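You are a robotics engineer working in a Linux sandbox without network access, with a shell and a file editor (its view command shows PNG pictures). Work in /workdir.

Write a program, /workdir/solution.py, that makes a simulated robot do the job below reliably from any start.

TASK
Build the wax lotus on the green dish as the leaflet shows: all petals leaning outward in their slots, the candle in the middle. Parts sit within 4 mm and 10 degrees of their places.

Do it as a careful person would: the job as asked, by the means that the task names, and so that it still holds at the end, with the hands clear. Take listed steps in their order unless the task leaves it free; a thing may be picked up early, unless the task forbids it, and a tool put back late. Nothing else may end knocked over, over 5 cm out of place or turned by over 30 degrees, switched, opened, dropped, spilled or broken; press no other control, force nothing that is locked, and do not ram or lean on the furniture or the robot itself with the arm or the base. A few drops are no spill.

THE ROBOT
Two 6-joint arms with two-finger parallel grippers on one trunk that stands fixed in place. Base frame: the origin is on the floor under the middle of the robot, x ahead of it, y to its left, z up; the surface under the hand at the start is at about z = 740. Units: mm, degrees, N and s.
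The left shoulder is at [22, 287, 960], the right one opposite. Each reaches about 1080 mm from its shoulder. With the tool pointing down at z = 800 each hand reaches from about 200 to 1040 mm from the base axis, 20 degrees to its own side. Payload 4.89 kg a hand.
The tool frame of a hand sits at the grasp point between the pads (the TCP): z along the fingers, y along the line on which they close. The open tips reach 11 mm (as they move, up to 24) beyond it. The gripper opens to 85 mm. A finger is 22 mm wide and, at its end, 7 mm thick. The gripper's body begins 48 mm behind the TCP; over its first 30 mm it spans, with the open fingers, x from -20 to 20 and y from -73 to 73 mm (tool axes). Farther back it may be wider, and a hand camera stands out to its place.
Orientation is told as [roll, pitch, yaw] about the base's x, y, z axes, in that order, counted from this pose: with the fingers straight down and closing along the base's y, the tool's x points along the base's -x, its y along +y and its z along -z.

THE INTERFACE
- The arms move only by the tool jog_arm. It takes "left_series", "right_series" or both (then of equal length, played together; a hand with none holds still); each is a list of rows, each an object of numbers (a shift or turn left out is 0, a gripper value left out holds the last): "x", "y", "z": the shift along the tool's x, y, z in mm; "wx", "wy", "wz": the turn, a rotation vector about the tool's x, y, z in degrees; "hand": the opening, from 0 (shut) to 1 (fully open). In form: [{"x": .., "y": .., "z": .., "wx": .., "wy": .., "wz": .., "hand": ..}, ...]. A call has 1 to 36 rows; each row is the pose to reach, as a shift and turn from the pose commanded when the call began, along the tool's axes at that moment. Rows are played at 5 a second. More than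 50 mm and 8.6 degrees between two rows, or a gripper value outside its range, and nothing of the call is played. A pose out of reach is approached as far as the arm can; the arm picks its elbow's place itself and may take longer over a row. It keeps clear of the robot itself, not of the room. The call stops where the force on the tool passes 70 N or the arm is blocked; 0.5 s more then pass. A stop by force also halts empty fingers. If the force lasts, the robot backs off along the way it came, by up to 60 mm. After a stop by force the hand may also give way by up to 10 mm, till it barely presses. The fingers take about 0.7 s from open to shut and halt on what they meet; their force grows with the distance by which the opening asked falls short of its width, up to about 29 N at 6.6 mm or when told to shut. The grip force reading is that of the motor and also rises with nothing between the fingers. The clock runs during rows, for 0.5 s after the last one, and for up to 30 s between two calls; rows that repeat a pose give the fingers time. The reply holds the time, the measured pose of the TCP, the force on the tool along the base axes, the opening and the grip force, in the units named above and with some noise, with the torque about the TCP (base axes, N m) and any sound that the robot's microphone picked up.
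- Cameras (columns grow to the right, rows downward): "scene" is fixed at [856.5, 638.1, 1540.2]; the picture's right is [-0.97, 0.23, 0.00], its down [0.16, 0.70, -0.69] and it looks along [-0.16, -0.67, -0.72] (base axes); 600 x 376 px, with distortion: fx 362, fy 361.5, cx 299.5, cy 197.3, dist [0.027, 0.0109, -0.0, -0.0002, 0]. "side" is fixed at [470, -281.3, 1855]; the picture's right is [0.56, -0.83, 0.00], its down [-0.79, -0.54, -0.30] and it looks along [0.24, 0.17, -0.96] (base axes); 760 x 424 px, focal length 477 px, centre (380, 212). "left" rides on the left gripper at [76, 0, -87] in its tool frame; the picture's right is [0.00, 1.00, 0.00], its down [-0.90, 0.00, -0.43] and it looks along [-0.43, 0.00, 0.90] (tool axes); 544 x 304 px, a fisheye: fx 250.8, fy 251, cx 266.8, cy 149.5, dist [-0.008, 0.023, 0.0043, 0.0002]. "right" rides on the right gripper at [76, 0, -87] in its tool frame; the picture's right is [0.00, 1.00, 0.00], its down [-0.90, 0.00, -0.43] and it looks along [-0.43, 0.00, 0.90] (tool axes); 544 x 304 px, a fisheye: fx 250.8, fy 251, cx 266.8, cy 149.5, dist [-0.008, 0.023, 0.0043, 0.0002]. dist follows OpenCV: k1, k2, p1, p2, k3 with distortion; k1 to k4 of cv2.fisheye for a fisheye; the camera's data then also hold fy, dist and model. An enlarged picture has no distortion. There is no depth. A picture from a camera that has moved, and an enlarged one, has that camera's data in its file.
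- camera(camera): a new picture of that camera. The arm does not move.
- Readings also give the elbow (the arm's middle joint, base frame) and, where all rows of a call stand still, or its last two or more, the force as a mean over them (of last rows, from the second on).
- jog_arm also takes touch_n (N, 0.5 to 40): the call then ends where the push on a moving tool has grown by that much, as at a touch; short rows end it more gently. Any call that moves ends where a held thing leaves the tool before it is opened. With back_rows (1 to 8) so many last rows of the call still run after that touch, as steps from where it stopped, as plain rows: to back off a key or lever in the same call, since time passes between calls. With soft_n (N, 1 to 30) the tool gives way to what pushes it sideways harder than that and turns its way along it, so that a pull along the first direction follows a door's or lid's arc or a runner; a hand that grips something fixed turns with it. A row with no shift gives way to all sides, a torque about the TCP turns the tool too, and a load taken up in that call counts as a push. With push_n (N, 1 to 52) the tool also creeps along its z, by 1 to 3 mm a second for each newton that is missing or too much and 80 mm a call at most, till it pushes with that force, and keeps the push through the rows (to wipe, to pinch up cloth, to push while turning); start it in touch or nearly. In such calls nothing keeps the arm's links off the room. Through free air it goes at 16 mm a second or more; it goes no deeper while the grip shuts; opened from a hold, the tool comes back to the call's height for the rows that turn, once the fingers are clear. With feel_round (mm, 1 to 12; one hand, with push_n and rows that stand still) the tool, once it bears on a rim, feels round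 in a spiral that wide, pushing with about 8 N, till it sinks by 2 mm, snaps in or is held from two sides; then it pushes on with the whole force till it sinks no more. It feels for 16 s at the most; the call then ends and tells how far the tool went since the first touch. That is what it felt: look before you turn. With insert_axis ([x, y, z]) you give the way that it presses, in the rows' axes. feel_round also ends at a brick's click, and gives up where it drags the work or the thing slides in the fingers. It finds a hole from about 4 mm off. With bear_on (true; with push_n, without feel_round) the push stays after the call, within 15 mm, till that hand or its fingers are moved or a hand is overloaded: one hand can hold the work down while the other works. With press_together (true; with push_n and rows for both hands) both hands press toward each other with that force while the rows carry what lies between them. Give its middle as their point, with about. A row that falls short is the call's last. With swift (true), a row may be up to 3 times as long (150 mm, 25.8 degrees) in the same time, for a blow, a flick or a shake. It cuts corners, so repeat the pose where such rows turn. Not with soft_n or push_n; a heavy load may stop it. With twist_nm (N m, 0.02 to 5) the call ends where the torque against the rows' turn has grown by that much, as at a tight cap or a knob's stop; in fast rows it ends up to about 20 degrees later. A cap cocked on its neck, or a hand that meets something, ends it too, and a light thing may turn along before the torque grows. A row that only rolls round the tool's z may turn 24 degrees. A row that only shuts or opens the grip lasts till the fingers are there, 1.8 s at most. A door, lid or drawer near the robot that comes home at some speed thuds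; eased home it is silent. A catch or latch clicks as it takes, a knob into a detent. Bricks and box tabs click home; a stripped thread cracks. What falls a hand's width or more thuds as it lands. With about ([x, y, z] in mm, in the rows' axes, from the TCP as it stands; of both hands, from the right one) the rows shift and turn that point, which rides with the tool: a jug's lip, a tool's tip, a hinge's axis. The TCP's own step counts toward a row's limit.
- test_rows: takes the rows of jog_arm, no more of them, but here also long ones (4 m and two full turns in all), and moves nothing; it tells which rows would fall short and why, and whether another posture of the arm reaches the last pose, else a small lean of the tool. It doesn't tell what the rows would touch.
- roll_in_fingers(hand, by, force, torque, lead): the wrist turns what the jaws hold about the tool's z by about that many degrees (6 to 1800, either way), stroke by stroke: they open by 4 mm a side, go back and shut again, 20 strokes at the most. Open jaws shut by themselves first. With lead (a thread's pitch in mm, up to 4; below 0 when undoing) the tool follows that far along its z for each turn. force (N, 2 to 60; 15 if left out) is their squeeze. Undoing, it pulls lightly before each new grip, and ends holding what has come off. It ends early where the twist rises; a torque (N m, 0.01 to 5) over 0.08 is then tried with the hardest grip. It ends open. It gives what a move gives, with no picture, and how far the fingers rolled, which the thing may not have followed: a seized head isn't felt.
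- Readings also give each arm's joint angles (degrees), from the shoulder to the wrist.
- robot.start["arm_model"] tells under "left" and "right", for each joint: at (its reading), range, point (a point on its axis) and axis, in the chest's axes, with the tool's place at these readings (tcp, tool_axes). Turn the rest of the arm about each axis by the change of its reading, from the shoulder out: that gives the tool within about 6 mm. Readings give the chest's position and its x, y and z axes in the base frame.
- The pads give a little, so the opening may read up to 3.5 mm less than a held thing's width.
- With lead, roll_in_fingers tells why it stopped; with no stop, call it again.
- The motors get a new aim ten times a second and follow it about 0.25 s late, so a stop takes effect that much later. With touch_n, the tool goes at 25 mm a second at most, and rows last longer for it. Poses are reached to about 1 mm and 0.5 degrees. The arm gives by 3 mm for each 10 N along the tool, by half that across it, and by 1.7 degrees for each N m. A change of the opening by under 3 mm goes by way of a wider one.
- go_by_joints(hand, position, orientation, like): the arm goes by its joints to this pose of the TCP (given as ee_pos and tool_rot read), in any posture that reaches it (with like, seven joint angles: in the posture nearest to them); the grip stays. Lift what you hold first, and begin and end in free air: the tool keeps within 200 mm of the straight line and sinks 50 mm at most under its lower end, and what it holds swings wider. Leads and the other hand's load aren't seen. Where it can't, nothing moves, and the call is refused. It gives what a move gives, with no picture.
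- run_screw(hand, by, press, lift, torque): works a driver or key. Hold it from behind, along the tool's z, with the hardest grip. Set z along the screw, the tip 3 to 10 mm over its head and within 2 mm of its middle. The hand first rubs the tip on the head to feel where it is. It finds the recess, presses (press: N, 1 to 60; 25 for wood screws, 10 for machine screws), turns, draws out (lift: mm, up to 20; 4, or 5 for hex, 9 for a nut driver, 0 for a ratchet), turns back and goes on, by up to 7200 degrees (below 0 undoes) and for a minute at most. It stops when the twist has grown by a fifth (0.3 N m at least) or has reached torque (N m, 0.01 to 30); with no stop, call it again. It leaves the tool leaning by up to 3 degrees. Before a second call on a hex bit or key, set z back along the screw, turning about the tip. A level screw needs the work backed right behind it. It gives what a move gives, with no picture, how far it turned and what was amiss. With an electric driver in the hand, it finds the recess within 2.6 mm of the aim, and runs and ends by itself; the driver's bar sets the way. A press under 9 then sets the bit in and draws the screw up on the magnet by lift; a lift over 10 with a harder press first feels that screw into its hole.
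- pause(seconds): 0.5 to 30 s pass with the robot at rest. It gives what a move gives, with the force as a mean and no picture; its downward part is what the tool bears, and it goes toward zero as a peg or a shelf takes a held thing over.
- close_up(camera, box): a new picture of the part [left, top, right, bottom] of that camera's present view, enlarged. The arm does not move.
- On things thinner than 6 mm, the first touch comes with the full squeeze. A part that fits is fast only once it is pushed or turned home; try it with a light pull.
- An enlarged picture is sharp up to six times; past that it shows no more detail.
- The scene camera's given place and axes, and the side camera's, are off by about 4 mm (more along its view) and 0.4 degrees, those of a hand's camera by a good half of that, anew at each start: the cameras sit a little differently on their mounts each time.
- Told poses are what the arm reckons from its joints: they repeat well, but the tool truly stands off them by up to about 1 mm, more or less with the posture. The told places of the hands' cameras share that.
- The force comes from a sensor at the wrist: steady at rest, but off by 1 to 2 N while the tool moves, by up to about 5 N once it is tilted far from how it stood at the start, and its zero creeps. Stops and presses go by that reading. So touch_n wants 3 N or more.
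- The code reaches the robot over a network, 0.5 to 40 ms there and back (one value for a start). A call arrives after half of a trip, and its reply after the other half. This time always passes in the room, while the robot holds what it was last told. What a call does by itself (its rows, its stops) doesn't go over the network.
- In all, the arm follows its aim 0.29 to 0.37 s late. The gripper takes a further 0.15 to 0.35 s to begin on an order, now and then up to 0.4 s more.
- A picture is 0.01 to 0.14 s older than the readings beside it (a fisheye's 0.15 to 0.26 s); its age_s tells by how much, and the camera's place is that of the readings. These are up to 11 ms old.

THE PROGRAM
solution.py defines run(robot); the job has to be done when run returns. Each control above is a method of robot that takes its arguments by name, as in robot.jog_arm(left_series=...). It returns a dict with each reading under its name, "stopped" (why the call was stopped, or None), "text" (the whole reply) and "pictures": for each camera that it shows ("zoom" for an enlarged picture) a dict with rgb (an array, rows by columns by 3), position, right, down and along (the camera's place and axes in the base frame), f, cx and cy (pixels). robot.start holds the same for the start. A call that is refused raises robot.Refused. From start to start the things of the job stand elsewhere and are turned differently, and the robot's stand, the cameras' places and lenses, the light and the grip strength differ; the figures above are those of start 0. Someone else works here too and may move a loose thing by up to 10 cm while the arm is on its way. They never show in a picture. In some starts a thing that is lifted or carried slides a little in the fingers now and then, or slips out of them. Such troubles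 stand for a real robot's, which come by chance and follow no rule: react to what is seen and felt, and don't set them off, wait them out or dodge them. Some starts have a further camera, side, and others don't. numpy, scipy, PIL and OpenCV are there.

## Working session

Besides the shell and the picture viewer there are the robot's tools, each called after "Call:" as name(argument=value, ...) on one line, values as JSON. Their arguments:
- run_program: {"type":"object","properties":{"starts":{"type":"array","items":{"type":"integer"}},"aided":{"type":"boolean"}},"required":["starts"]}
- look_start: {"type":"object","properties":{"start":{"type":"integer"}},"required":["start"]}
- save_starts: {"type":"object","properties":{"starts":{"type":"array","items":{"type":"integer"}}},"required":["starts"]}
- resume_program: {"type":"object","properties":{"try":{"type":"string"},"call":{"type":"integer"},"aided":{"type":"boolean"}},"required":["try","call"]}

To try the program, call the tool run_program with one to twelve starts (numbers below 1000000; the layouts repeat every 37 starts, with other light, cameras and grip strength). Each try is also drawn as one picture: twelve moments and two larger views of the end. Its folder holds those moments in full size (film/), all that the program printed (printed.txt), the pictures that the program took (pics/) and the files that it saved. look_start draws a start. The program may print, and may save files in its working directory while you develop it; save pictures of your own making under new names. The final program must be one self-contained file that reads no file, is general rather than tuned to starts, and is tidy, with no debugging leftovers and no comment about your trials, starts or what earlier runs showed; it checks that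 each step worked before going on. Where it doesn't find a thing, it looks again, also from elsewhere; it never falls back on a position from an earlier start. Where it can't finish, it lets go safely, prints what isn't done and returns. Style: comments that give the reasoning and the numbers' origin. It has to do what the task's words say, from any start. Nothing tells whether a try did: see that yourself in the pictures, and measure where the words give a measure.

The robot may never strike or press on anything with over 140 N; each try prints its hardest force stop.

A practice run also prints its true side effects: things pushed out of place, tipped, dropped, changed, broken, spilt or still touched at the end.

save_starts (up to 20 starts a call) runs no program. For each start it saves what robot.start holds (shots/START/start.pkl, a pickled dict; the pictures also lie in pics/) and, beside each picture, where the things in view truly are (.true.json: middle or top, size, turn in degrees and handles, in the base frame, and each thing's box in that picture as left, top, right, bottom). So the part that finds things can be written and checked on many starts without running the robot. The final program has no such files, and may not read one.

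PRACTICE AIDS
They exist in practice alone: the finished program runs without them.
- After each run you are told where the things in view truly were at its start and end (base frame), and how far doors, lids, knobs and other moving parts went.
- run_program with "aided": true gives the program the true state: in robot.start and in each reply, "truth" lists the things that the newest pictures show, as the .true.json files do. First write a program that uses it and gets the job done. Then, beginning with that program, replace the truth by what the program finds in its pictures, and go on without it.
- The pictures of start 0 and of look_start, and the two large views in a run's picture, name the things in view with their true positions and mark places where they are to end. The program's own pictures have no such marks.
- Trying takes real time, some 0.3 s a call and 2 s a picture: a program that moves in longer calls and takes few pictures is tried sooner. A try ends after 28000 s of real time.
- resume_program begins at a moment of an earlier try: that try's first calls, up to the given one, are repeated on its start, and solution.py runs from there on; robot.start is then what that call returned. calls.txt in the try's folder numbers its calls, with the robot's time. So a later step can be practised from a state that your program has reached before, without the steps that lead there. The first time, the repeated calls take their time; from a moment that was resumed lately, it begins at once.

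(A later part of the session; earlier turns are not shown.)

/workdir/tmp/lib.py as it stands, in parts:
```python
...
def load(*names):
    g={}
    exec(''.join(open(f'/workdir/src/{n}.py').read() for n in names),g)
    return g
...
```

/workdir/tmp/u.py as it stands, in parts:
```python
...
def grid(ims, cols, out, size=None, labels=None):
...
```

```bash
cd /workdir && cat src/find.py
```

```text
# ---------------------------------------------------------------- finding things in pictures
class Thing:
    """Something on the table. kind is its material; views are the pictures that its pose rests on."""

    def __init__(self, kind, pose, shape=None, views=(), quality=1.):
        self.kind, self.pose, self.shape = kind, pose, shape or SHAPES[kind]
        self.views, self.quality = list(views), quality

    @property
    def middle(self):
        return self.pose(self.shape.middle)

    @property
    def cloud(self):
        return self.pose(self.shape.cloud)

    @property
    def lowest(self):
        return self.pose(self.shape.vertices)[:, 2].min()

    def mask(self, view, margin_mm):
        mask = self.shape.silhouette(view.project(self.pose(self.shape.vertices)), view.size)[0]
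        return cv2.dilate(mask, np.ones((2 * round(margin_mm * view.scale(self.middle)) + 1,) * 2)) > 0

    def shown(self, view):
        """The part of it that a view shows, from 0 to 1."""
        return view.shows(self.pose(self.shape.few)).mean()


def part_score(step, inside, outside):
    """A part's outline: a step in colour above the grain, its material inside and preferably none outside."""
    return np.sqrt(np.maximum(np.linalg.norm(step, axis=-1) - 0.03, 0)) * (0.15 + inside) * (1.1 - outside)


def outline_edges(view, thing, pose, reach_mm, pace_mm):
    """The shown outline points of a thing, where each was found in the picture, the normals, the scores."""
    scale = view.scale(pose(thing.shape.middle))
    points, normals = thing.shape.outline(view.project(pose(thing.shape.vertices)), pace_mm * scale)
    shown = view.shows(pose(points), 3)
    points, normals = points[shown], normals[shown]
    pixels = view.project(pose(points))
    if not len(points):
        return points, pixels, normals, np.zeros(0)
    offsets, scores = find_edges(view, thing.kind, pixels, normals, max(1.5, reach_mm * scale), part_score)
    return points, pixels + normals * offsets[:, None], normals, scores


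def fit(thing, views, reaches, spread=(8, 8, 8, 20, 20, 20), axes=np.eye(3), pivot=None, pace=3.):
    """A copy of the thing, moved until its outline lies on the edges in the views.

    spread tells how far it may be off, in mm along and degrees about the axes, which meet in the pivot."""
    frame = Pose(axes, thing.middle if pivot is None else pivot)
    spread, local = np.array(spread, float), frame.inv() @ thing.pose
    moved = lambda x: frame @ Pose(turn(x[3:]), x[:3]) @ local

    def misses(x):
        pose = moved(x)
        return np.concatenate([((view.project(pose(points[ok])) - pixels[ok]) * normals[ok]).sum(1) / view.scale(frame.p)
                               for view, (points, pixels, normals, scores) in zip(views, edges) for ok in [scores > 0.03]])

    x = np.zeros(6)
    for reach in reaches:
        edges = [outline_edges(view, thing, moved(x), reach, pace / view.scale(frame.p) ** 0.7) for view in views]
        x = solve(misses, spread, reach / 2, x)
    fitted = Thing(thing.kind, moved(x), thing.shape, views)
    fitted.quality = agreement(fitted, views)
    return fitted


def agreement(thing, views):
    """From 0 to 1: how much of the shown outline lies on edges, and how much of the inside has the right colour."""
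    rim, face = [np.zeros(1)], [np.zeros(1)]
    for view in views:
        points, pixels, _, scores = outline_edges(view, thing, thing.pose, 2., 2.)
        off = np.linalg.norm(view.project(thing.pose(points)) - pixels, axis=1)
        rim.append(ramp(scores, 0.02, 0.1) / (1 + (off / (0.6 + 0.5 * view.scale(thing.middle))) ** 4))
        few = thing.pose(thing.shape.few)
        colour = view.sample(cv2.dilate(view.share(thing.kind), np.ones((3, 3))), view.project(few)[None])[0]
        face.append(colour[view.shows(few)])
    return np.concatenate(rim).mean() * math.sqrt(np.concatenate(face).mean())


# The way up, in a part's own frame, when it is left to itself: a petal lies on its tab's end and its tip.
RESTING = {'red': rot_x(42.4) @ UP, 'pink': rot_x(62) @ UP, 'white': rot_x(79.5) @ UP, 'candle': UP}


def guesses(kind, view, blob, distance, count):
    """Poses of a part that could explain a blob (a mask) which lies this far from the camera, best first.

    The picture is resampled square to the blob's ray, 1.5 mm a cell. A pose scores for each bit of outline
    on the colour's border, and loses for outline off it and for inside points off the colour."""
    shape, ray = SHAPES[kind], unit(view.rays(np.argwhere(blob).mean(0)[::-1]))
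    across = unit(cross(view.pose.R[:, 1], ray))
    frame = Pose(np.c_[across, cross(ray, across), ray], view.pose.p + ray * distance)
    grid = frame(plan_grid((0, 0), 135, 135, 1.5, 0))
    pixels = view.project(grid)
    colour = np.uint8(view.sample(view.share(kind), pixels) > 0.5)
    shown = view.shows(grid)
    depth = 1.5 * sum(cv2.distanceTransform(m, cv2.DIST_L2, 3) for m in (colour, 1 - colour))
    layers = np.float32([np.exp(-((depth - 1.4) / 2.5) ** 2) - np.where(colour, 0.3, 0.5), np.where(colour, 0.1, -0.8)])
    layers[:, ~shown] = 0
    spots = np.argwhere(cv2.dilate(view.sample(np.uint8(blob), pixels), np.ones((3, 3)))[40:-40:2, 40:-40:2]) * 2
    if not len(spots):
        return []
    turns, stencils = shape.stencils
    scores = stencils @ np.stack([layers[:, v:v + 81, u:u + 81].ravel() for v, u in spots], 1)
    ups = np.array(turns).transpose(0, 2, 1) @ frame.R[2]
    resting = np.nonzero(ups @ RESTING[kind] > 0.95)[0]             # the usual lie always gets its turn
    poses = []
    for k in [*resting[np.argsort(-scores.max(1)[resting])[:6]], *np.argsort(-scores.max(1))[:600]]:
        R, middle = frame.R @ turns[k], grid[tuple(spots[scores[k].argmax()] + 40)]
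        if all(np.linalg.norm(middle - other(shape.middle)) > 12 or np.trace(R.T @ other.R) < 2.7 for other in poses):
            poses.append(Pose(R, middle - R @ shape.middle))        # a trace of 2.7 is a turn of 32 degrees
            if len(poses) == count:
                break
    return poses


def seat(kind, pose, view, views):
    """Slide a guess along its ray, to the height over the table at which the views see most of its colour."""
    shape = SHAPES[kind]
    few, ray = pose(shape.few), unit(pose(shape.middle) - view.pose.p)
    heights = np.arange(0, 66, 3.)
    shifts = (TABLE + heights - pose(shape.vertices)[:, 2].min())[:, None] / ray[2] * ray
    colour = sum(other.sample(other.share(kind), other.project(few + shifts[:, None])).mean(1) for other in views)
    return pose.shifted(shifts[np.argmax(colour - heights / 1000)])


def best_views(thing, views, count=3):
    """A few views that show a thing well and from different sides; the newest are preferred."""
    ray = lambda view: unit(thing.middle - view.pose.p)
    rated = {view: thing.shown(view) - ray(view)[2] + min(view.scale(thing.middle), 3) / 6
             for view in views if thing.shown(view) > 0.55 and ray(view)[2] < -0.45}
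    chosen = []
    while rated and len(chosen) < count:
        chosen.append(max(rated, key=lambda v: rated[v] + min([40] + [angle(ray(v), ray(c)) for c in chosen]) / 50))
        del rated[chosen[-1]]
    return chosen


def likelihood(thing):
    """A fit's quality, with a bonus for the usual lie and a charge for sinking into the table."""
    usual = thing.pose.R[2] @ RESTING[thing.kind] > 0.97
    return thing.quality + 0.07 * usual - 0.03 * max(0, TABLE - 1.5 - thing.lowest)


def identify(kind, view, blob, views):
    """The part that explains a blob best in all views, or None."""
    distance = np.linalg.norm(view.lift(np.argwhere(blob).mean(0)[::-1], TABLE + 15) - view.pose.p)
    trials = []
    for pose in guesses(kind, view, blob, distance, 12):
        thing = Thing(kind, seat(kind, pose, view, views))
        chosen = trials[0].views if trials and np.linalg.norm(trials[0].middle - thing.middle) < 25 else \
            best_views(thing, views)
        if chosen:
            trials.append(fit(thing, chosen, (5, 3.5, 2), pace=4.))
    trials = [fit(t, t.views, (2.5, 1.5, 1)) for t in sorted(trials, key=likelihood)[-3:]]
    LOG.append(('identify', kind, [round(t.quality, 2) for t in trials], [t.middle.round() for t in trials[-1:]]))  # DEBUG
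    return max((t for t in trials if t.lowest > TABLE - 5), key=likelihood, default=None)


def mosaic(views, image, grid):
    """The median, on a grid of points, of image(view) over the views that show each point."""
    stack = [np.where(view.shows(grid, 4), view.sample(image(view), view.project(grid)), np.inf) for view in views]
    stack = np.sort(stack, 0)
    middle = np.take_along_axis(stack, np.maximum(np.isfinite(stack).sum(0) - 1, 0)[None] // 2, 0)[0]
    return np.float32(np.where(np.isfinite(middle), middle, 0))


def find_rectangle(plan, grid, size, yaws, open_end=False):
    """Where a filled rectangle stands out most on a plan: its score from 0 to 1, and its pose on the table.

    With open_end, what lies beyond its far side does not count."""
    pace = grid[0, 1, 0] - grid[0, 0, 0]
    half = math.ceil((math.hypot(*size) / 2 + 15) / pace)
    padded = cv2.copyMakeBorder(plan, *[half] * 4, cv2.BORDER_CONSTANT)
    best = (0., None)
    for yaw in yaws:
        local = plan_grid((0, 0), half * pace, half * pace, pace, 0) @ rot_z(yaw)
        out = (abs(local[..., :2]) - np.array(size) / 2).max(-1)
        inner, outer = (-20 < out) & (out < 0), (0 < out) & (out < 12) & ~(open_end & (local[..., 0] > size[0] / 2))
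        pattern = np.float32(inner / inner.sum() - outer / outer.sum())
        _, score, _, (u, v) = cv2.minMaxLoc(cv2.matchTemplate(padded, pattern, cv2.TM_CCORR))
        if score > best[0]:
            best = (score, Pose(rot_z(yaw), [*grid[v, u, :2], TABLE]))
    return best


# The racks that the petals came in: the board's size, and the x and y of its slotted posts.
RACKS = (((249, 198), (-99.5, -4.5, 90.5), (-75, 0, 75)), ((129, 192), (-40, 40), (-72, 0, 72)),
         ((50, 272), (0,), (-111.2, -55.6, 0, 55.6, 111.2)))
BOARD, POST = 12., 24.
LEVEL = (5, 5, 0.01, 0.01, 0.01, 3)                     # the spread of a thing that stands flat on the table


def find_racks(views, grid):
    wood, racks = mosaic(views, lambda view: view.share('wood'), grid), []
    for (length, width), xs, ys in RACKS:
        score, pose = find_rectangle(wood, grid, (length, width), range(-90, 90, 2))
        if score > 0.45:
            board = block(length / 2, width / 2, 0, BOARD, 0.8)
            rack = Thing('wood', pose, Shape(30., board))
            rack = fit(rack, [view for view in views if rack.shown(view) > 0.3], (5, 3, 1.5), LEVEL, pace=5.)
            posts = [block(5.6, 9.5, BOARD, POST, pose=Pose(p=[x, y, 0])) for x in xs for y in ys]
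            racks.append(Thing('wood', rack.pose, Shape(3.5, board, *posts)))
            wood[(abs(rack.pose.inv()(grid)[..., :2]) < [length / 2 + 5, width / 2 + 5]).all(-1)] = 0
    return racks


def find_leaflet(views, grid):
    """The leaflet is a card of 422 by 315 mm that leans back by 26 degrees; seen from above, it hides a wedge."""
    paper = lambda view: sum(view.share(kind) for kind in ('white', 'red', 'pink', 'green')).clip(0, 1)
    score, pose = find_rectangle(mosaic(views, paper, grid), grid, (60, 422), range(-30, 31), open_end=True)
    if score < 0.25:
        return None
    wedge = hull([[x - 32, y, z] for y in (-213, 213) for x, z in ((0, 0), (138, 284), (145, 284), (145, 0))])
    LOG.append(('leaflet', score))  # DEBUG
    return Thing('paper', pose, Shape(8., wedge))


def leaflet_screen(leaflet):
    return leaflet.pose @ Pose(rot_y(26), [-30, 0, 0]), (np.array([[0, 0, 160.]]), np.array([[3, 216, 163.]]))


def find_borders(views, grid):
    """The table's four borders (near, far, right, left): each is the first long dark or tinted line from its middle.

    The foot of a wall shows as a dark line too, so all but the near one are kept off like walls."""
    bright = mosaic(views, lambda view: view.colours()[..., 1] * (1 - view.share('wood')), grid)
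    borders = []
    for axis, least in ((0, 300), (1, 450)):
        places = grid[0, :, 0] if axis == 0 else grid[:, 0, 1]
        lines = bright if axis == 0 else bright.T
        lines = lines[len(lines) // 8:-len(lines) // 8]
        for way in (-1, 1):
            drop = np.median(np.roll(lines, 3 * way, 1) - lines, 0)
            off = way * (places - places.mean())
            found = (off > least) & (drop > 0.1)
            borders.append(places.mean() + way * off[found].min(initial=off.max()))
    return borders


def inside(borders, points):
    """How far points lie inside the table's borders."""
    x, y = points[..., 0], points[..., 1]
    return np.minimum.reduce([x - borders[0], borders[1] - x, y - borders[2], borders[3] - y])


COUNTS = {'red': 8, 'pink': 6, 'white': 5, 'candle': 1}
GOOD = 0.55                                             # a right fit rates 0.65 to 0.95, a wrong one below 0.5


def blobs(kind, view, things, borders):
    """Patches of a part's colour on the table that no known thing explains, as masks; whole ones first."""
    scale = view.scale(view.lift(view.centre, TABLE))
    mask = view.share(kind) > 0.5
    for thing in things:
        if thing.kind in (kind, 'paper') or (thing.kind, kind) == ('red', 'pink'):
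            mask &= ~thing.mask(view, 6 if thing.kind == 'paper' else 2.5)
    size = max(2, round(2.5 * scale))
    count, labels = cv2.connectedComponents(cv2.morphologyEx(np.uint8(mask), cv2.MORPH_OPEN, np.ones((size, size))))
    found = []
    for k in np.nonzero(np.bincount(labels.ravel())[1:] > 60 * scale ** 2)[0] + 1:
        points = view.lift(np.argwhere(labels == k)[::7, ::-1], TABLE + 15)
        middle, shown = points.mean(0), view.shows(points, 4).mean()
        area = 7 * len(points) * shown / view.scale(middle) ** 2
        if area > 170 and inside(borders, middle) > 28:
            whole = view.shows(middle + (points - middle) * 1.25, 4).mean()
            found.append((whole - unit(middle - view.pose.p)[2] / 2, middle, labels == k))
    return found


def discover(views, things, borders):
    """Add the parts that the views show to things. Returns the places of patches that stayed unexplained."""
    puzzles = []
    for kind in COUNTS:
        tried = []
        while True:
            fresh = lambda view, middle: not any(view is v and np.linalg.norm(middle - m) < 8 for v, m in tried) and \
                sum(np.linalg.norm(middle - m) < 20 for _, m in tried) < 3
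            queue = sorted(((*blob, view) for view in views for blob in blobs(kind, view, things, borders)
                            if fresh(view, blob[1])), key=lambda blob: -blob[0])
            done = []
            for _, middle, blob, view in queue:
                if all(np.linalg.norm(middle - other) > 75 for other in done):
                    thing = identify(kind, view, blob, views)
                    if thing and thing.quality > GOOD and not any(overlap(thing, other) for other in things):
                        things.append(thing)
                    else:
                        tried.append((view, middle))
                    done.append(middle)
            if not done:
                break
        puzzles += [(kind, middle) for view in views for _, middle, _ in blobs(kind, view, things, borders)]
    return puzzles


def overlap(a, b):
    """Whether two fits claim the same part."""
    if a.kind != b.kind or np.linalg.norm(a.middle - b.middle) > 60:
        return False
    return (cKDTree(b.cloud).query(a.pose(a.shape.few))[0] < 3).mean() > 0.5
```

```bash
cd /workdir && cat tmp/lib.py tmp/scan.py tmp/prep.py tmp/show.py tmp/u.py tmp/t.py; cat src/ex5.py src/ex6.py src/ex7.py src/exlib.py; ls runs; ls runs/008_start0 runs/008_start0/film | head -50
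```

```text
import sys; sys.path[:0]=['/workdir/tmp']
from u import *
def load(*names):
    g={}
    exec(''.join(open(f'/workdir/src/{n}.py').read() for n in names),g)
    return g
def survey(g,s):
    L=pickle.load(open(f'/workdir/runs/008_start{s}/log.pkl','rb'));tb,M,D=pickle.load(open('/workdir/tmp/cal.pkl','rb'))[s]
    P=g['Pose'];V=[g['View'](l[2],tb[l[1]],P(*M[l[1]]),[(P(l[3],l[4]),g['hand_boxes'](85))]) for l in L]
    return [V[i] for i in (5,6,7,8,9,10,15,16,17,18,19,20)],P(*D),V
def crop(v,img,P,r=55,size=200):
    c=v.project(P);h=r*v.scale(P);z=size/(2*h)
    return cv2.warpAffine(img,np.array([[z,0,size/2-c[0]*z],[0,z,size/2-c[1]*z]]),(size,size),flags=cv2.INTER_CUBIC)
def overlay(t,v,r=55,size=200,others=()):
    im=crop(v,v.picture['rgb'],t.middle,r,size);c=v.project(t.middle);z=size/(2*r*v.scale(t.middle))
    for u in (t,*others):
        pts=u.shape.outline(v.project(u.pose(u.shape.vertices)),3*v.scale(u.middle))[0]
        for p in (v.project(u.pose(pts))-c)*z+size/2: cv2.circle(im,tuple(np.round(np.clip(p,-1e4,1e4)*4).astype(int)),3,(0,0,255),-1,cv2.LINE_AA,2)
    return im
from lib import *
import time,json
g=load('head','kin','hand','cam','shapes','dish','find');globals().update(g)
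np.set_printoptions(suppress=True,linewidth=220)
SZ={'red':[0,28,27.4],'pink':[0,17,34.4],'white':[0,5,33.5]}
out={}
try: out=pickle.load(open('tmp/worlds.pkl','rb'))
except: pass
for s in map(int,sys.argv[1:]):
    V,D,A=survey(g,s)
    G=plan_grid(D.p,480,680,4,TABLE)
    B=find_borders(V,G);t0=time.time();F=find_leaflet(V,G);sc=LOG[-1][1]
    for v in V: v.screens.append(leaflet_screen(F))
    things=[F]+find_racks(V,G+[0,0,8]);print(round(sc,2),round(time.time()-t0),end=' ');t0=time.time();LOG.clear()
    pz=discover(V,things,B)
    T=json.load(open(f'shots/{s}/pics/000_scene.true.json'))['things']
    try: T+=json.load(open(f'shots/{s}/pics/000_side.true.json'))['things']
    except: pass
    print(s,{k:sum(t.kind==k for t in things) for k in COUNTS},'tries',len(LOG),'t',round(time.time()-t0),'puzzles',[(k,m[:2].round().tolist()) for k,m in pz][:8])
    for t in things:
        if t.kind not in COUNTS: continue
        c=t.pose(SZ.get(t.kind,[0,0,0]));m=min((q for q in T if t.kind in q['name']),key=lambda q:np.linalg.norm(c-q['centre']),default=None)
        e=c-m['centre'] if m else np.ones(3)*99;tilt=angle(t.pose.R[:,2],UP);known=np.linalg.norm(e)<35
        if t.quality<.7 or len(t.views)<2 or (known and (np.linalg.norm(e)>3.5 or abs(tilt-m['tilt'])>4)):
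            print('   ',t.kind,c.round(),'q',round(t.quality,2),len(t.views),'up',t.pose.R[2].round(2),'low',round(t.cloud[:,2].min()-TABLE,1),(e.round(1),round(tilt-m['tilt'])) if known else '')
    out[s]=(B,(D.R,D.p),[(t.kind,t.pose.R,t.pose.p,t.quality,len(t.shape.vertices)) for t in things])
    pickle.dump(out,open('tmp/worlds.pkl','wb'))
from lib import *
import time
globals().update(load('head','kin','hand','cam','shapes','dish'))
np.set_printoptions(suppress=True,linewidth=200)
out={}
for s in (0,1,3,6,7,9,11,14,16,17,19):
    L=pickle.load(open(f'runs/008_start{s}/log.pkl','rb'));t0=time.time()
    tb={'right':np.median(L[5][2]['rgb'][:330].reshape(-1,3),0),'left':np.median(L[15][2]['rgb'][:330].reshape(-1,3),0)}
    mk=lambda l,m=Pose():View(l[2],tb[l[1]],m,[(Pose(l[3],l[4]),hand_boxes(85))])
    near=green_spot(mk(L[0]));M={};o=[]
    for side,idx in (('right',range(1,5)),('left',range(11,15))):
        V=[mk(L[i]) for i in idx];D=search_dish(V[0],near)
        D,M[side],n=fit_dish(V,D,True,(3,2,1.2,.8))
        o.append(f'{D.p.round(1)} {turn_of(D.R)[2]:.1f} {M[side].p.round(1)} {turn_of(M[side].R).round(2)} {n:.0f}')
    print(s,*o,round(time.time()-t0,1),sep=' | ')
    out[s]=(tb,{k:(m.R,m.p) for k,m in M.items()},(D.R,D.p))
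pickle.dump(out,open('tmp/cal.pkl','wb'))
import sys; sys.path[:0]=['/workdir/tmp']
from u import *
L=pickle.load(open(f'runs/{sys.argv[1]}/log.pkl','rb'))
V=[l for l in L if l[0]=='view']
idx=eval(sys.argv[2]); idx=[i for i in idx if i<len(V)]
grid([V[i][2]['rgb'] for i in idx],int(sys.argv[3]) if len(sys.argv)>3 else 4,'tmp/o.png',size=int(sys.argv[4]) if len(sys.argv)>4 else 340,labels=[f'{i} {V[i][1]}' for i in idx]); print(len(V))
import numpy as np, cv2, pickle
def grid(ims, cols, out, size=None, labels=None):
    if size: ims=[cv2.resize(i,(size,int(size*i.shape[0]/i.shape[1])),interpolation=cv2.INTER_AREA if i.shape[1]>size else cv2.INTER_CUBIC) for i in ims]
    h=max(i.shape[0] for i in ims); w=max(i.shape[1] for i in ims)
    M=np.zeros((h*((len(ims)+cols-1)//cols),w*cols,3),np.uint8)
    for k,i in enumerate(ims):
        y,x=(k//cols)*h,(k%cols)*w
        if i.ndim==2: i=np.dstack([i]*3)
        M[y:y+i.shape[0],x:x+i.shape[1]]=i
        if labels: cv2.putText(M,str(labels[k]),(x+3,y+14),0,0.45,(0,0,255),1)
    cv2.imwrite(out,M[...,::-1])
from lib import *
import time,collections
g=load('head','kin','hand','cam','shapes','dish','find','plan');globals().update(g)
D=Pose(p=[700,0,740]);dish=Thing('green',D,dish_shape());print(len(dish.cloud),{k:len(s.cloud) for k,s in SHAPES.items()})
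placed=[dish]
for kind in RINGS:
    t0=time.time();G=grasps_of(kind);print(kind,collections.Counter(x.name for x in G),time.time()-t0)
    S=[D@s for s in slots_of(kind)];ring=[Thing(kind,seated(kind,s)) for s in S]
    O=Obstacles(placed+ring[1:],[0,2000,-900,900]);best={};t0=time.time()
    for x in G:
        T=S[0]@Pose(p=[0,0,-11.4])@x.pose
        if tilt_of(T)>60: continue
        gap=min(O.finger_gap(T.shifted([0,0,h]),round(x.width+5),x.width) for h in (0,8,16))
        th=round(math.degrees(math.atan2(x.pose.R[1,2],-x.pose.R[2,2])))
        if gap>0: best.setdefault((x.name,th),[]).append((round(gap,1),round(x.cost,1)))
    for k in sorted(best): b=sorted(best[k],key=lambda a:a[1]+tightness(a[0],4));print('  ',k,len(b),b[:3],max(b))
    print(time.time()-t0);placed+=ring
def run(robot):
    t0 = time.time()
    arms = [Arm(robot, 'left'), Arm(robot, 'right')]
    eyes = [Eye(a) for a in arms]
    park = lambda a: Pose(DOWN, [430, -a.sign * 330, 1050])
    def reach(a, P, yaw, slant, dist, above=8):
        for s in range(slant, 60, 4):
            T = viewpoint(P, yaw, s, dist, above)
            if a.joints(T) is not None: return T
    for a in arms: a.move(park(a))
    near = None
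    for a, e in zip(arms[::-1], eyes[::-1]):
        if near is None:
            a.move(viewpoint(np.array([680, -50, TABLE]), 0, 5, 450, 13))
            v = e.zoom([120, 0, 420, 180]); near = green_spot(v)
        views = []
        for yaw, slant, dist in [(0, 5, 230), (0, 40, 240), (75, 30, 220), (-75, 30, 220)]:
            T = reach(a, near + [0, 0, 30], yaw + 25 * a.sign, slant, dist)
            a.move(T, rest=3)
            views.append(e.look(near + [0, 0, 30], 85))
        for iy, y in enumerate((130, 360)):
            rows = [(-200, 0), (30, 5), (270, 22)]
            for x, slant in rows[::1 - 2 * iy]:
                P = near + [x, -a.sign * y, 0]
                T = reach(a, P, 20 * a.sign * (1 - iy), slant, 400 / math.cos(math.radians(slant)), 5)
                a.move(T, rest=2)
                e.zoom([122, 0, 412, 280])
        a.move(park(a))
    pickle.dump(LOG, open('log.pkl', 'wb')); print(time.time() - t0)
SIZE = {'red': [50, 63, 55], 'pink': [44, 41, 69], 'white': [32, 17, 67]}
def run(robot):
    L, Rr = Arm(robot, 'left'), Arm(robot, 'right')
    out = {}
    dish = np.array([749.03, -95.4, 0])
    for A, B, kind, P, G, w, th, az, rad, top, s in [
        (Rr, L, 'pink', Pose(rot_z(98.29) @ rot_x(-61.8), [587.29, -311.81, 741.24]), [0, 12.6, 49], 44, 27, 210, 39, 773, 1),
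        (L, Rr, 'red', Pose(rot_z(68.35) @ rot_x(-42.4), [629.47, 4.2, 741.6]), [0, 24.5, 46], 50, 20, 112.5, 55, 765, -1)]:
        g = grasp(G, w, th, s, 0, 8 if kind == 'red' else 6); T = P @ g
        A.move(Pose(A.aim.R, [T.p[0], T.p[1], 920]), T.backed(25).shifted([0, 0, 60]), T.backed(25), opening=w + 14); brief(A, 'pre')
        A.move(T, step=4, touch_n=4, rest=1); brief(A, 'down')
        A.grip(0); brief(A, 'shut')
        A.move(A.aim.shifted([0, 0, 80]), step=20); brief(A, 'up')
        out[kind, 'in'] = (zoom_at(robot, A, (A.pose @ g.inv())([0, 15, 35]), 55), A.pose.p, A.pose.R)
        S = Pose(rot_z(az - 90), dish + rot_z(az) @ [rad, 0, top])
        A.move((S @ g).shifted([0, 0, 80]), (S @ g).shifted([0, 0, 4]), rest=3)
        A.move((S @ g).shifted([0, 0, 4]), rest=2)
        out[kind, 'above'] = (zoom_at(robot, A, S([0, 5, 20]), 65), A.pose.p, A.pose.R); brief(A, 'above'); truth(robot, kind, dish)
        print('want', (S@g).p, S([0, SIZE[kind][1] / 2 - 3.5, SIZE[kind][2] / 2 + 4]))
        A.move(A.aim.shifted([0, 0, -26]), step=2, touch_n=5, rest=0); brief(A, 'ins')
        out[kind, 'inserted'] = (zoom_at(robot, A, S([0, 5, 20]), 65), A.pose.p, A.pose.R); truth(robot, kind, dish)
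        A.move(A.aim.shifted([0, 0, -10]), step=1, touch_n=12, rest=0); brief(A, 'ins2'); truth(robot, kind, dish)
        A.grip(w + 8); brief(A, 'open')
        out[kind, 'open'] = (zoom_at(robot, A, S([0, 5, 20]), 65), A.pose.p, A.pose.R)
        A.move(A.aim.backed(50), A.aim.shifted([0, 0, 150]), step=25); truth(robot, kind, dish)
        A.move(Pose(DOWN, [450, -A.sign * 400, 1000]))
    pickle.dump(out, open('ex.pkl', 'wb'))
AX = 15
def run(robot):
    L, Rr = Arm(robot, 'left'), Arm(robot, 'right')
    eL, eR = Eye(L), Eye(Rr)
    dish = np.array([749.03, -95.4, 0])
    P = Pose(rot_z(122.6) @ rot_x(-79.5), [664.6, -220, 740.9]); G = np.array([0, 4., 42.5])
    g = grasp([0, 0, 11], 15, 79.5, 1, 0, 2.5); T = P @ g
    print(T.p, Rr.joints(T) is not None)
    A, B = Rr, L
    A.move(Pose(A.aim.R, [T.p[0], T.p[1], 920]), T.backed(85), T.backed(25), opening=23); brief(A, 'pre')
    A.move(T.backed(4), step=10); A.move(T, step=2, touch_n=4, rest=1); brief(A, 'down')
    A.grip(0); brief(A, 'shut')
    A.move(A.aim.shifted([0, 0, 120]), step=25); brief(A, 'up')
    eR.look((A.pose @ g.inv())([0, 5, 35]), 50)
    # tip pinch
    al = math.radians(20)
    z = -np.array([0, math.sin(al), math.cos(al)]); y = np.array([0, math.cos(al), -math.sin(al)])
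    best = None
    Q = Pose(np.c_[[1, 0, 0], unit([0, 1, -1]), unit([0, 1, 1])]); Q = Pose(rot_x(AX) @ np.c_[[1, 0, 0], unit([0, 1, -1]), unit([0, 1, 1])]); Q.p = np.array([560, -20, 900]) - Q.R @ G
    S = Pose(rot_z(144 - 90), dish + rot_z(144) @ [24.5, 0, 781])
    for s in (1, -1):
        h = Pose(np.c_[np.cross(s * y, z), s * y, z], np.array([0, 7.0, 54]) - z * 24)
        print(s, [None if a.joints(X) is None else round(a.roll(X)) for a, X in ((A, Q @ g), (B, Q @ h), (B, S @ h))])
        if B.joints(Q @ h) and B.joints(S @ h): best = h
    h = best
    B.move(Pose(B.aim.R, [560, 250, 1050]), (Q @ h).backed(120), opening=24)
    A.move(Q @ g, rest=3); brief(A, 'meet')
    B.move((Q @ h).backed(45), rest=3); brief(B, 'near')
    eL.look(Q([0, 5, 35]), 55)
    B.move(Q @ h, step=8, rest=3); brief(B, 'on')
    eL.look(Q([0, 5, 35]), 55); eR.look(Q([0, 5, 35]), 55)
    B.grip(0); brief(B, 'shut'); brief(A, 'A')
    A.grip(26); brief(B, 'B')
    A.move(A.aim.backed(60), step=20)
    eL.look(Q([0, 5, 35]), 55); eR.look(Q([0, 5, 35]), 55)
    A.move(A.aim.backed(60), Pose(DOWN, [450, -400, 1000]))
    B.move((S @ h).shifted([0, 0, 80]), (S @ h).shifted([0, 0, 4]), rest=3); brief(B, 'above')
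    eL.look(S([0, 5, 20]), 60)
    B.move(B.aim.shifted([0, 0, -22]), step=2, touch_n=9, rest=0); brief(B, 'ins'); print((S @ h).p)
    eL.look(S([0, 5, 20]), 60)
    B.grip(12); B.move(B.aim.backed(40), B.aim.shifted([0, 0, 150]), step=25); truth(robot, 'white', dish)
    B.move(Pose(DOWN, [450, 400, 1000]))
    C = dish + [0, 0, 800]
    for yaw, slant in [(0, 5), (0, 55), (54, 60), (100, 60), (-36, 55), (-80, 45), (140, 45), (30, 30)]:
        T = viewpoint(C, yaw, slant, 230, 5)
        if A.joints(T) is None: print('skip', yaw); continue
        A.move(T, rest=3, opening=85); eR.look(C, 75)
    C = np.array([868, -96, 780.])
    for yaw, slant in [(0, 20), (70, 45), (-60, 40), (20, 45)]:
        T = viewpoint(C, yaw, slant, 250, 5)
        if A.joints(T) is None: print('skip', yaw); continue
        A.move(T, rest=3); eR.look(C, 65)
    pickle.dump(LOG, open('log.pkl', 'wb'))
CAM_P = np.array([76., 0, -87])
CAM_R = np.array([[0, 1., 0], [-0.9023, 0, -0.4312], [-0.4312, 0, 0.9023]]).T
def fish_px(cam, Pc):
    Pc = np.atleast_2d(Pc)
    r = np.hypot(Pc[:, 0], Pc[:, 1]) + 1e-9
    th = np.arctan2(r, Pc[:, 2]); k = cam['dist']
    td = th * (1 + k[0] * th**2 + k[1] * th**4 + k[2] * th**6 + k[3] * th**8)
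    return np.c_[cam['cx'] + cam['f'] * td * Pc[:, 0] / r, cam['cy'] + cam['fy'] * td * Pc[:, 1] / r]
def zoom_at(robot, arm, P, rad):
    cam = robot.start['pictures'][arm.side]
    Pc = CAM_R.T @ (arm.pose.inv()(P) - CAM_P)
    u, v = fish_px(cam, Pc)[0]; h = cam['f'] * rad / np.linalg.norm(Pc)
    box = [int(max(0, u - h)), int(max(0, v - h)), int(min(543, u + h)), int(min(303, v + h))]
    return robot.close_up(camera=arm.side, box=box)['pictures']['zoom']
def view_pose(P, yaw, pitch, dist, off=0.):
    R = rot_z(yaw) @ rot_y(pitch) @ DOWN
    d = R @ CAM_R @ np.array([0, -math.sin(math.radians(off)), math.cos(math.radians(off))])
    return Pose(R, np.array(P) - d * dist - R @ CAM_P)
def grasp(G, w, th, side, xo, depth):
    t = math.radians(th)
    z = np.array([0, math.sin(t), -math.cos(t)]); x = side * np.array([0, -math.cos(t), -math.sin(t)])
    return Pose(np.c_[x, np.cross(z, x), z], np.array(G) - x * xo - z * (tip_reach(w) - depth))
def brief(a, tag):
    r = a.reply; s = a.side
    print(tag, r['t'], r[s + '_ee_pos'], r[s + '_tool_rot'], r[s + '_ft_force'], r[s + '_width'], r[s + '_gripper_force'], (r['stopped'] or '')[:30], [l for l in r['text'].split('\n') if not l.startswith(('left', 'right', 't:', 'chest', 'stopped'))], round(time.time() % 1000))
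def truth(robot, i, near):
    t = robot.camera(camera='side')['truth']
    print('truth', [(q['centre'], q['yaw'], q['tilt']) for q in t if q['name'].split()[1] == i and np.linalg.norm(np.array(q['centre'][:2]) - near[:2]) < 110])
002_start1
003_start0
004_start0
005_start0
006_start0
007_start0
007_start11
007_start16
008_start0
008_start1
008_start11
008_start12
008_start14
008_start16
008_start17
008_start19
008_start3
008_start6
008_start7
008_start9
009_start0
010_start0
011_start0
012_start0
runs/008_start0:
calls.txt
film
film.png
log.pkl
pics
printed.txt
solution.py

runs/008_start0/film:
00_0s.png
01_7s.png
02_15s.png
03_20s.png
04_25s.png
05_30s.png
06_38s.png
07_44s.png
08_49s.png
09_54s.png
10_59s.png
11_63s.png
```

View /workdir/start0/pics/000_side.png

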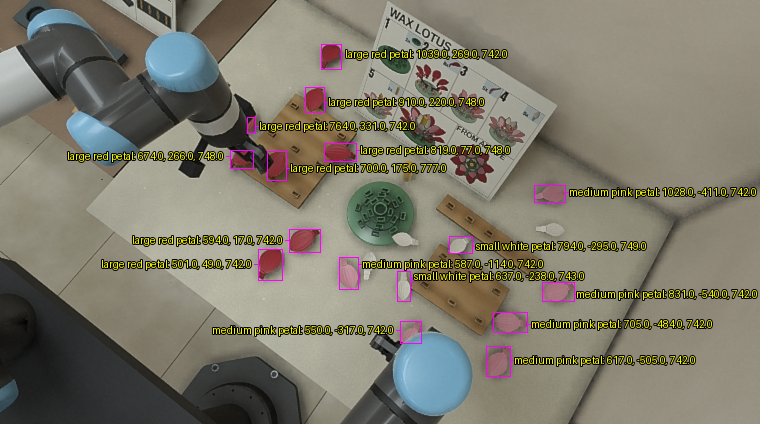

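View /workdir/tmp/m2.png

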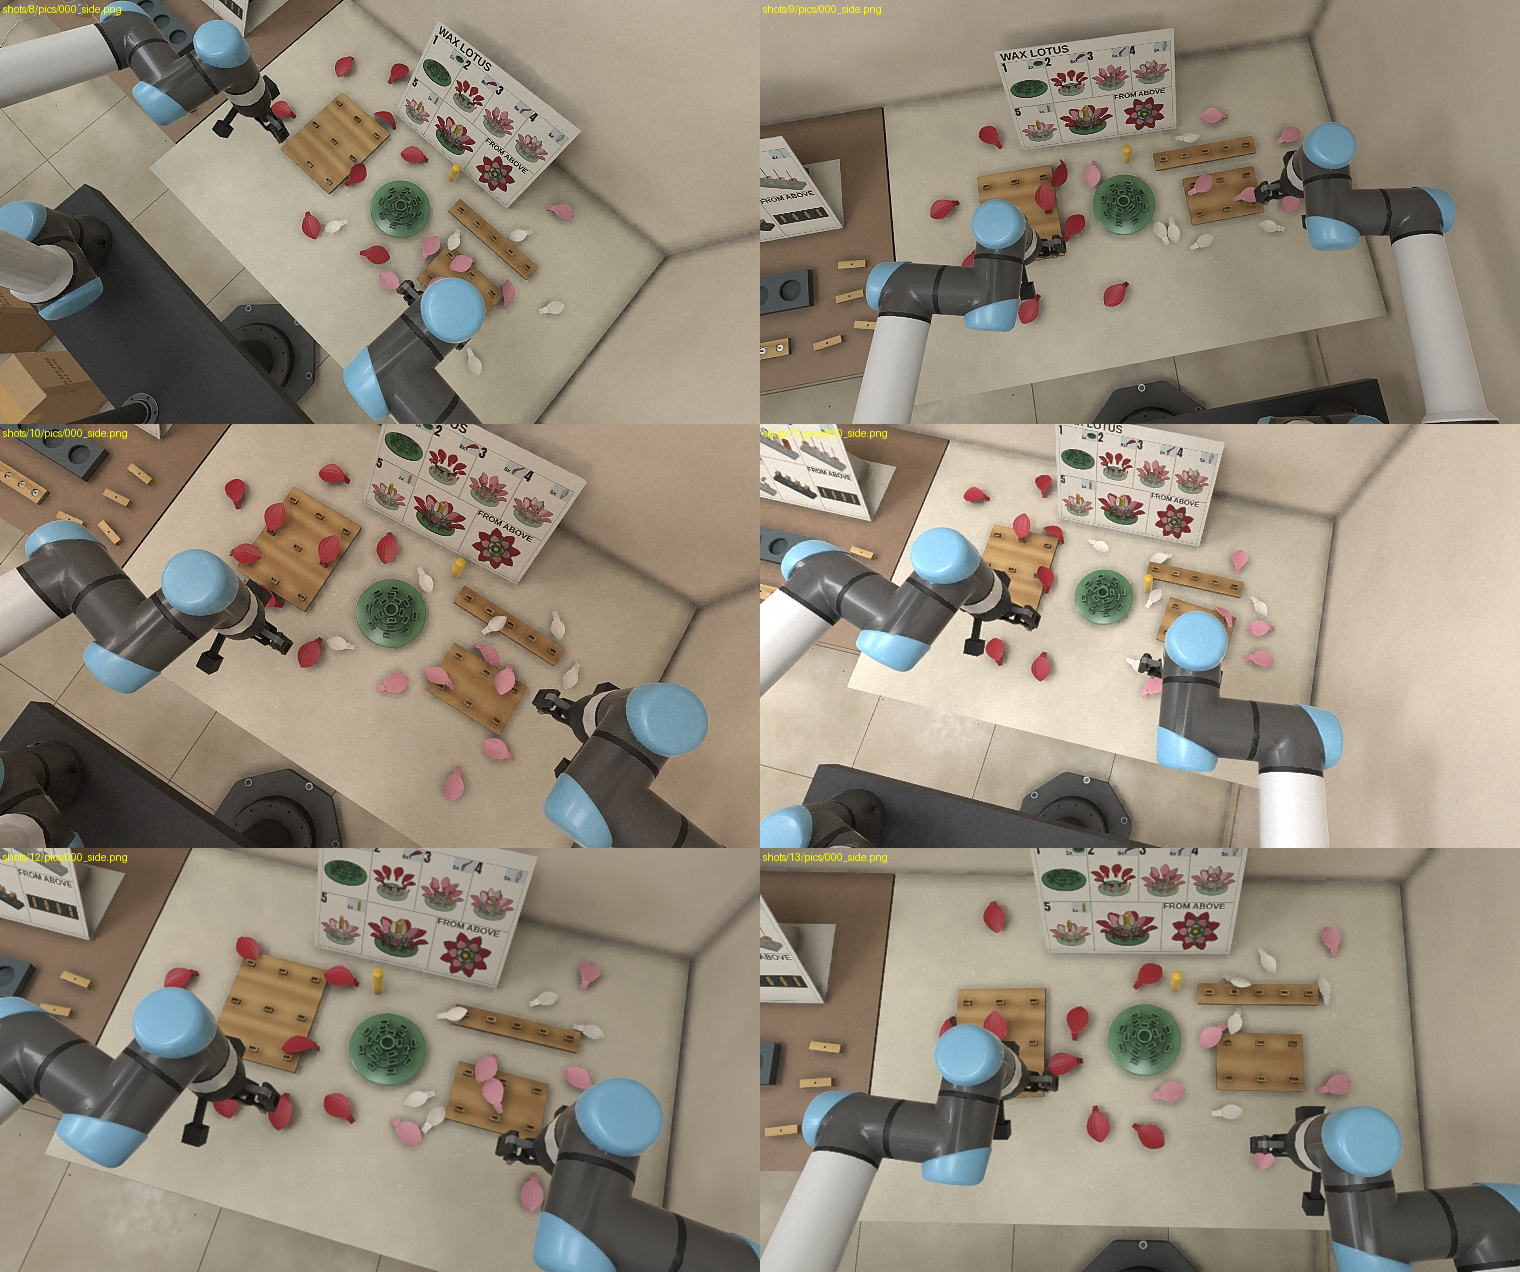

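```bash
cd /workdir && python tmp/show.py 011_start0 "range(20)" 5 300 && cp tmp/o.png tmp/o1.png; python - <<'E'
import sys; sys.path[:0]=['/workdir/tmp']
from u import *
o=pickle.load(open('runs/009_start0/ex.pkl','rb'))
grid([v[0]['rgb'] for v in o.values()],4,'tmp/o.png',size=380,labels=[str(k) for k in o])
print({k:v[0]['rgb'].shape for k,v in o.items()})
E
cat runs/011_start0/printed.txt | cut -c1-220; cat runs/009_start0/printed.txt | cut -c1-220
```

```text
20
{('pink', 'in'): (544, 544, 3), ('pink', 'above'): (544, 544, 3), ('pink', 'inserted'): (544, 544, 3), ('pink', 'open'): (544, 544, 3), ('red', 'in'): (544, 544, 3), ('red', 'above'): (544, 544, 3), ('red', 'inserted'): (544, 544, 3), ('red', 'open'): (544, 544, 3)}
[ 655.48820001 -225.8272392   764.5795138 ] True
pre 6.5 [655.3, -225.6, 789.2] [0.1, 0.0, -147.5] [-0.3, 0.1, 0.1] 22.8 0.1  [] 50
down 9.6 [655.1, -225.7, 764.4] [0.1, 0.1, -147.5] [0.2, 0.5, 0.2] 22.8 0.2  [] 54
shut 11.2 [655.1, -225.7, 764.4] [0.1, 0.0, -147.0] [0.4, 0.2, 0.6] 15.3 28.6  [] 56
up 13.2 [655.4, -226.5, 884.1] [0.1, 0.1, -147.0] [0.0, 0.3, -0.7] 15.3 28.6  [] 59
1 [-82, -16, -81]
-1 [-82, 164, 99]
meet 29.3 [560.9, -55.2, 890.0] [0.8, -49.7, 89.2] [-0.1, -0.3, -2.5] 14.8 29.0  [] 87
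near 30.9 [559.9, 40.8, 952.7] [50.1, 0.3, -180.0] [-0.7, 1.2, 0.2] 23.7 0.0  [] 89
on 33.4 [559.7, 6.9, 923.6] [50.0, -0.2, -180.0] [-1.3, 1.1, -0.3] 23.7 0.1  [] 94
shut 35.3 [559.7, 6.9, 923.7] [49.9, -0.4, -179.9] [-0.8, 1.2, 0.3] 5.6 27.4  [] 101
A 29.3 [560.9, -55.2, 890.0] [0.8, -49.7, 89.2] [-0.1, -0.3, -2.5] 14.8 29.0  [] 101
B 35.3 [559.7, 6.9, 923.7] [49.9, -0.4, -179.9] [-0.8, 1.2, 0.3] 5.6 27.4  [] 103
above 46.0 [717.7, -72.4, 862.6] [20.2, 0.2, -125.9] [-1.0, 0.5, 0.5] 5.2 26.6  [] 119
ins 48.4 [717.3, -72.1, 852.3] [20.2, 0.2, -125.9] [-1.4, 1.3, 2.0] 5.2 26.6 stopped in row 9 (left hand):  [] 125
[716.90516208 -72.05993904 857.5526229 ]
truth [([701.0, -57.0, 765.0], 49.0, 108)]
pre 7.3 [516.1, -322.2, 786.4] [0.0, 34.8, -171.4] [-0.2, 1.0, -1.3] 58.4 0.0  [] 597
down 9.6 [529.5, -320.3, 766.7] [0.0, 34.8, -171.9] [-0.4, 1.4, -1.4] 58.4 0.2  [] 599
shut 11.8 [529.4, -320.4, 766.8] [0.0, 34.8, -171.9] [-0.1, 1.2, -1.3] 43.5 28.3  [] 601
up 13.7 [529.1, -320.1, 846.5] [0.0, 34.8, -171.9] [-0.4, 1.0, -1.7] 43.5 28.5  [] 604
above 18.4 [710.5, -117.0, 840.2] [0.0, -27.0, -150.1] [1.3, 0.1, 0.7] 43.5 28.7  [] 613
truth [([701.0, -123.0, 809.0], 120.0, 0)]
want [ 710.54813131 -117.61751724  836.06203658] [ 700.53257739 -123.4         811.5       ]
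ins 20.9 [711.1, -117.3, 827.1] [0.0, -27.0, -150.1] [1.4, -0.4, 1.6] 43.5 28.5 stopped in row 9 (right hand): [] 617
truth [([701.0, -123.0, 796.0], 120.0, 0)]
ins2 22.8 [711.2, -117.2, 827.1] [0.0, -27.0, -150.1] [1.0, 0.4, 2.8] 43.5 29.0 stopped in row 7 (right hand): [] 622
truth [([701.0, -123.0, 796.0], 120.0, 1)]
open 24.3 [711.0, -118.0, 826.8] [0.0, -27.0, -150.1] [0.8, 0.1, 0.5] 52.4 0.0  [] 625
truth [([700.0, -124.0, 795.0], 120.0, 5)]
pre 35.3 [570.5, 27.3, 794.2] [0.2, -22.3, -21.6] [-1.2, 1.2, 0.6] 64.4 0.1  [] 637
down 37.5 [579.4, 24.1, 770.3] [-0.3, -22.7, -21.5] [-0.9, 1.1, 0.7] 64.4 0.0  [] 639
shut 40.0 [579.3, 24.1, 770.8] [-0.3, -22.7, -21.5] [-0.9, 1.6, 0.3] 49.6 28.2  [] 642
up 41.8 [579.0, 24.1, 851.3] [-0.3, -22.7, -21.5] [-1.0, 1.4, 0.6] 49.6 29.0  [] 645
above 46.3 [720.0, -26.3, 826.4] [0.0, 20.1, -67.5] [1.2, 0.2, 0.2] 49.6 29.0  [] 654
truth [([718.0, -20.0, 794.0], 20.0, 1)]
want [720.28413402 -26.00134049 823.0433811 ] [717.26727511 -18.7179988  796.5       ]
ins 47.8 [721.2, -25.7, 823.1] [0.1, 20.1, -67.5] [1.1, 1.2, 0.7] 49.6 28.5 stopped in row 4 (left hand):  [] 657
truth [([719.0, -19.0, 791.0], 20.0, 1)]
ins2 50.5 [721.5, -25.7, 814.7] [0.4, 20.1, -67.3] [3.8, 2.2, 1.5] 49.6 28.9  [] 665
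truth [([719.0, -19.0, 783.0], 20.0, 2)]
open 52.2 [720.5, -26.5, 813.6] [0.1, 20.0, -67.6] [1.1, 0.5, 0.1] 58.0 0.0  [] 668
truth [([717.0, -17.0, 779.0], 23.0, 5)]
```

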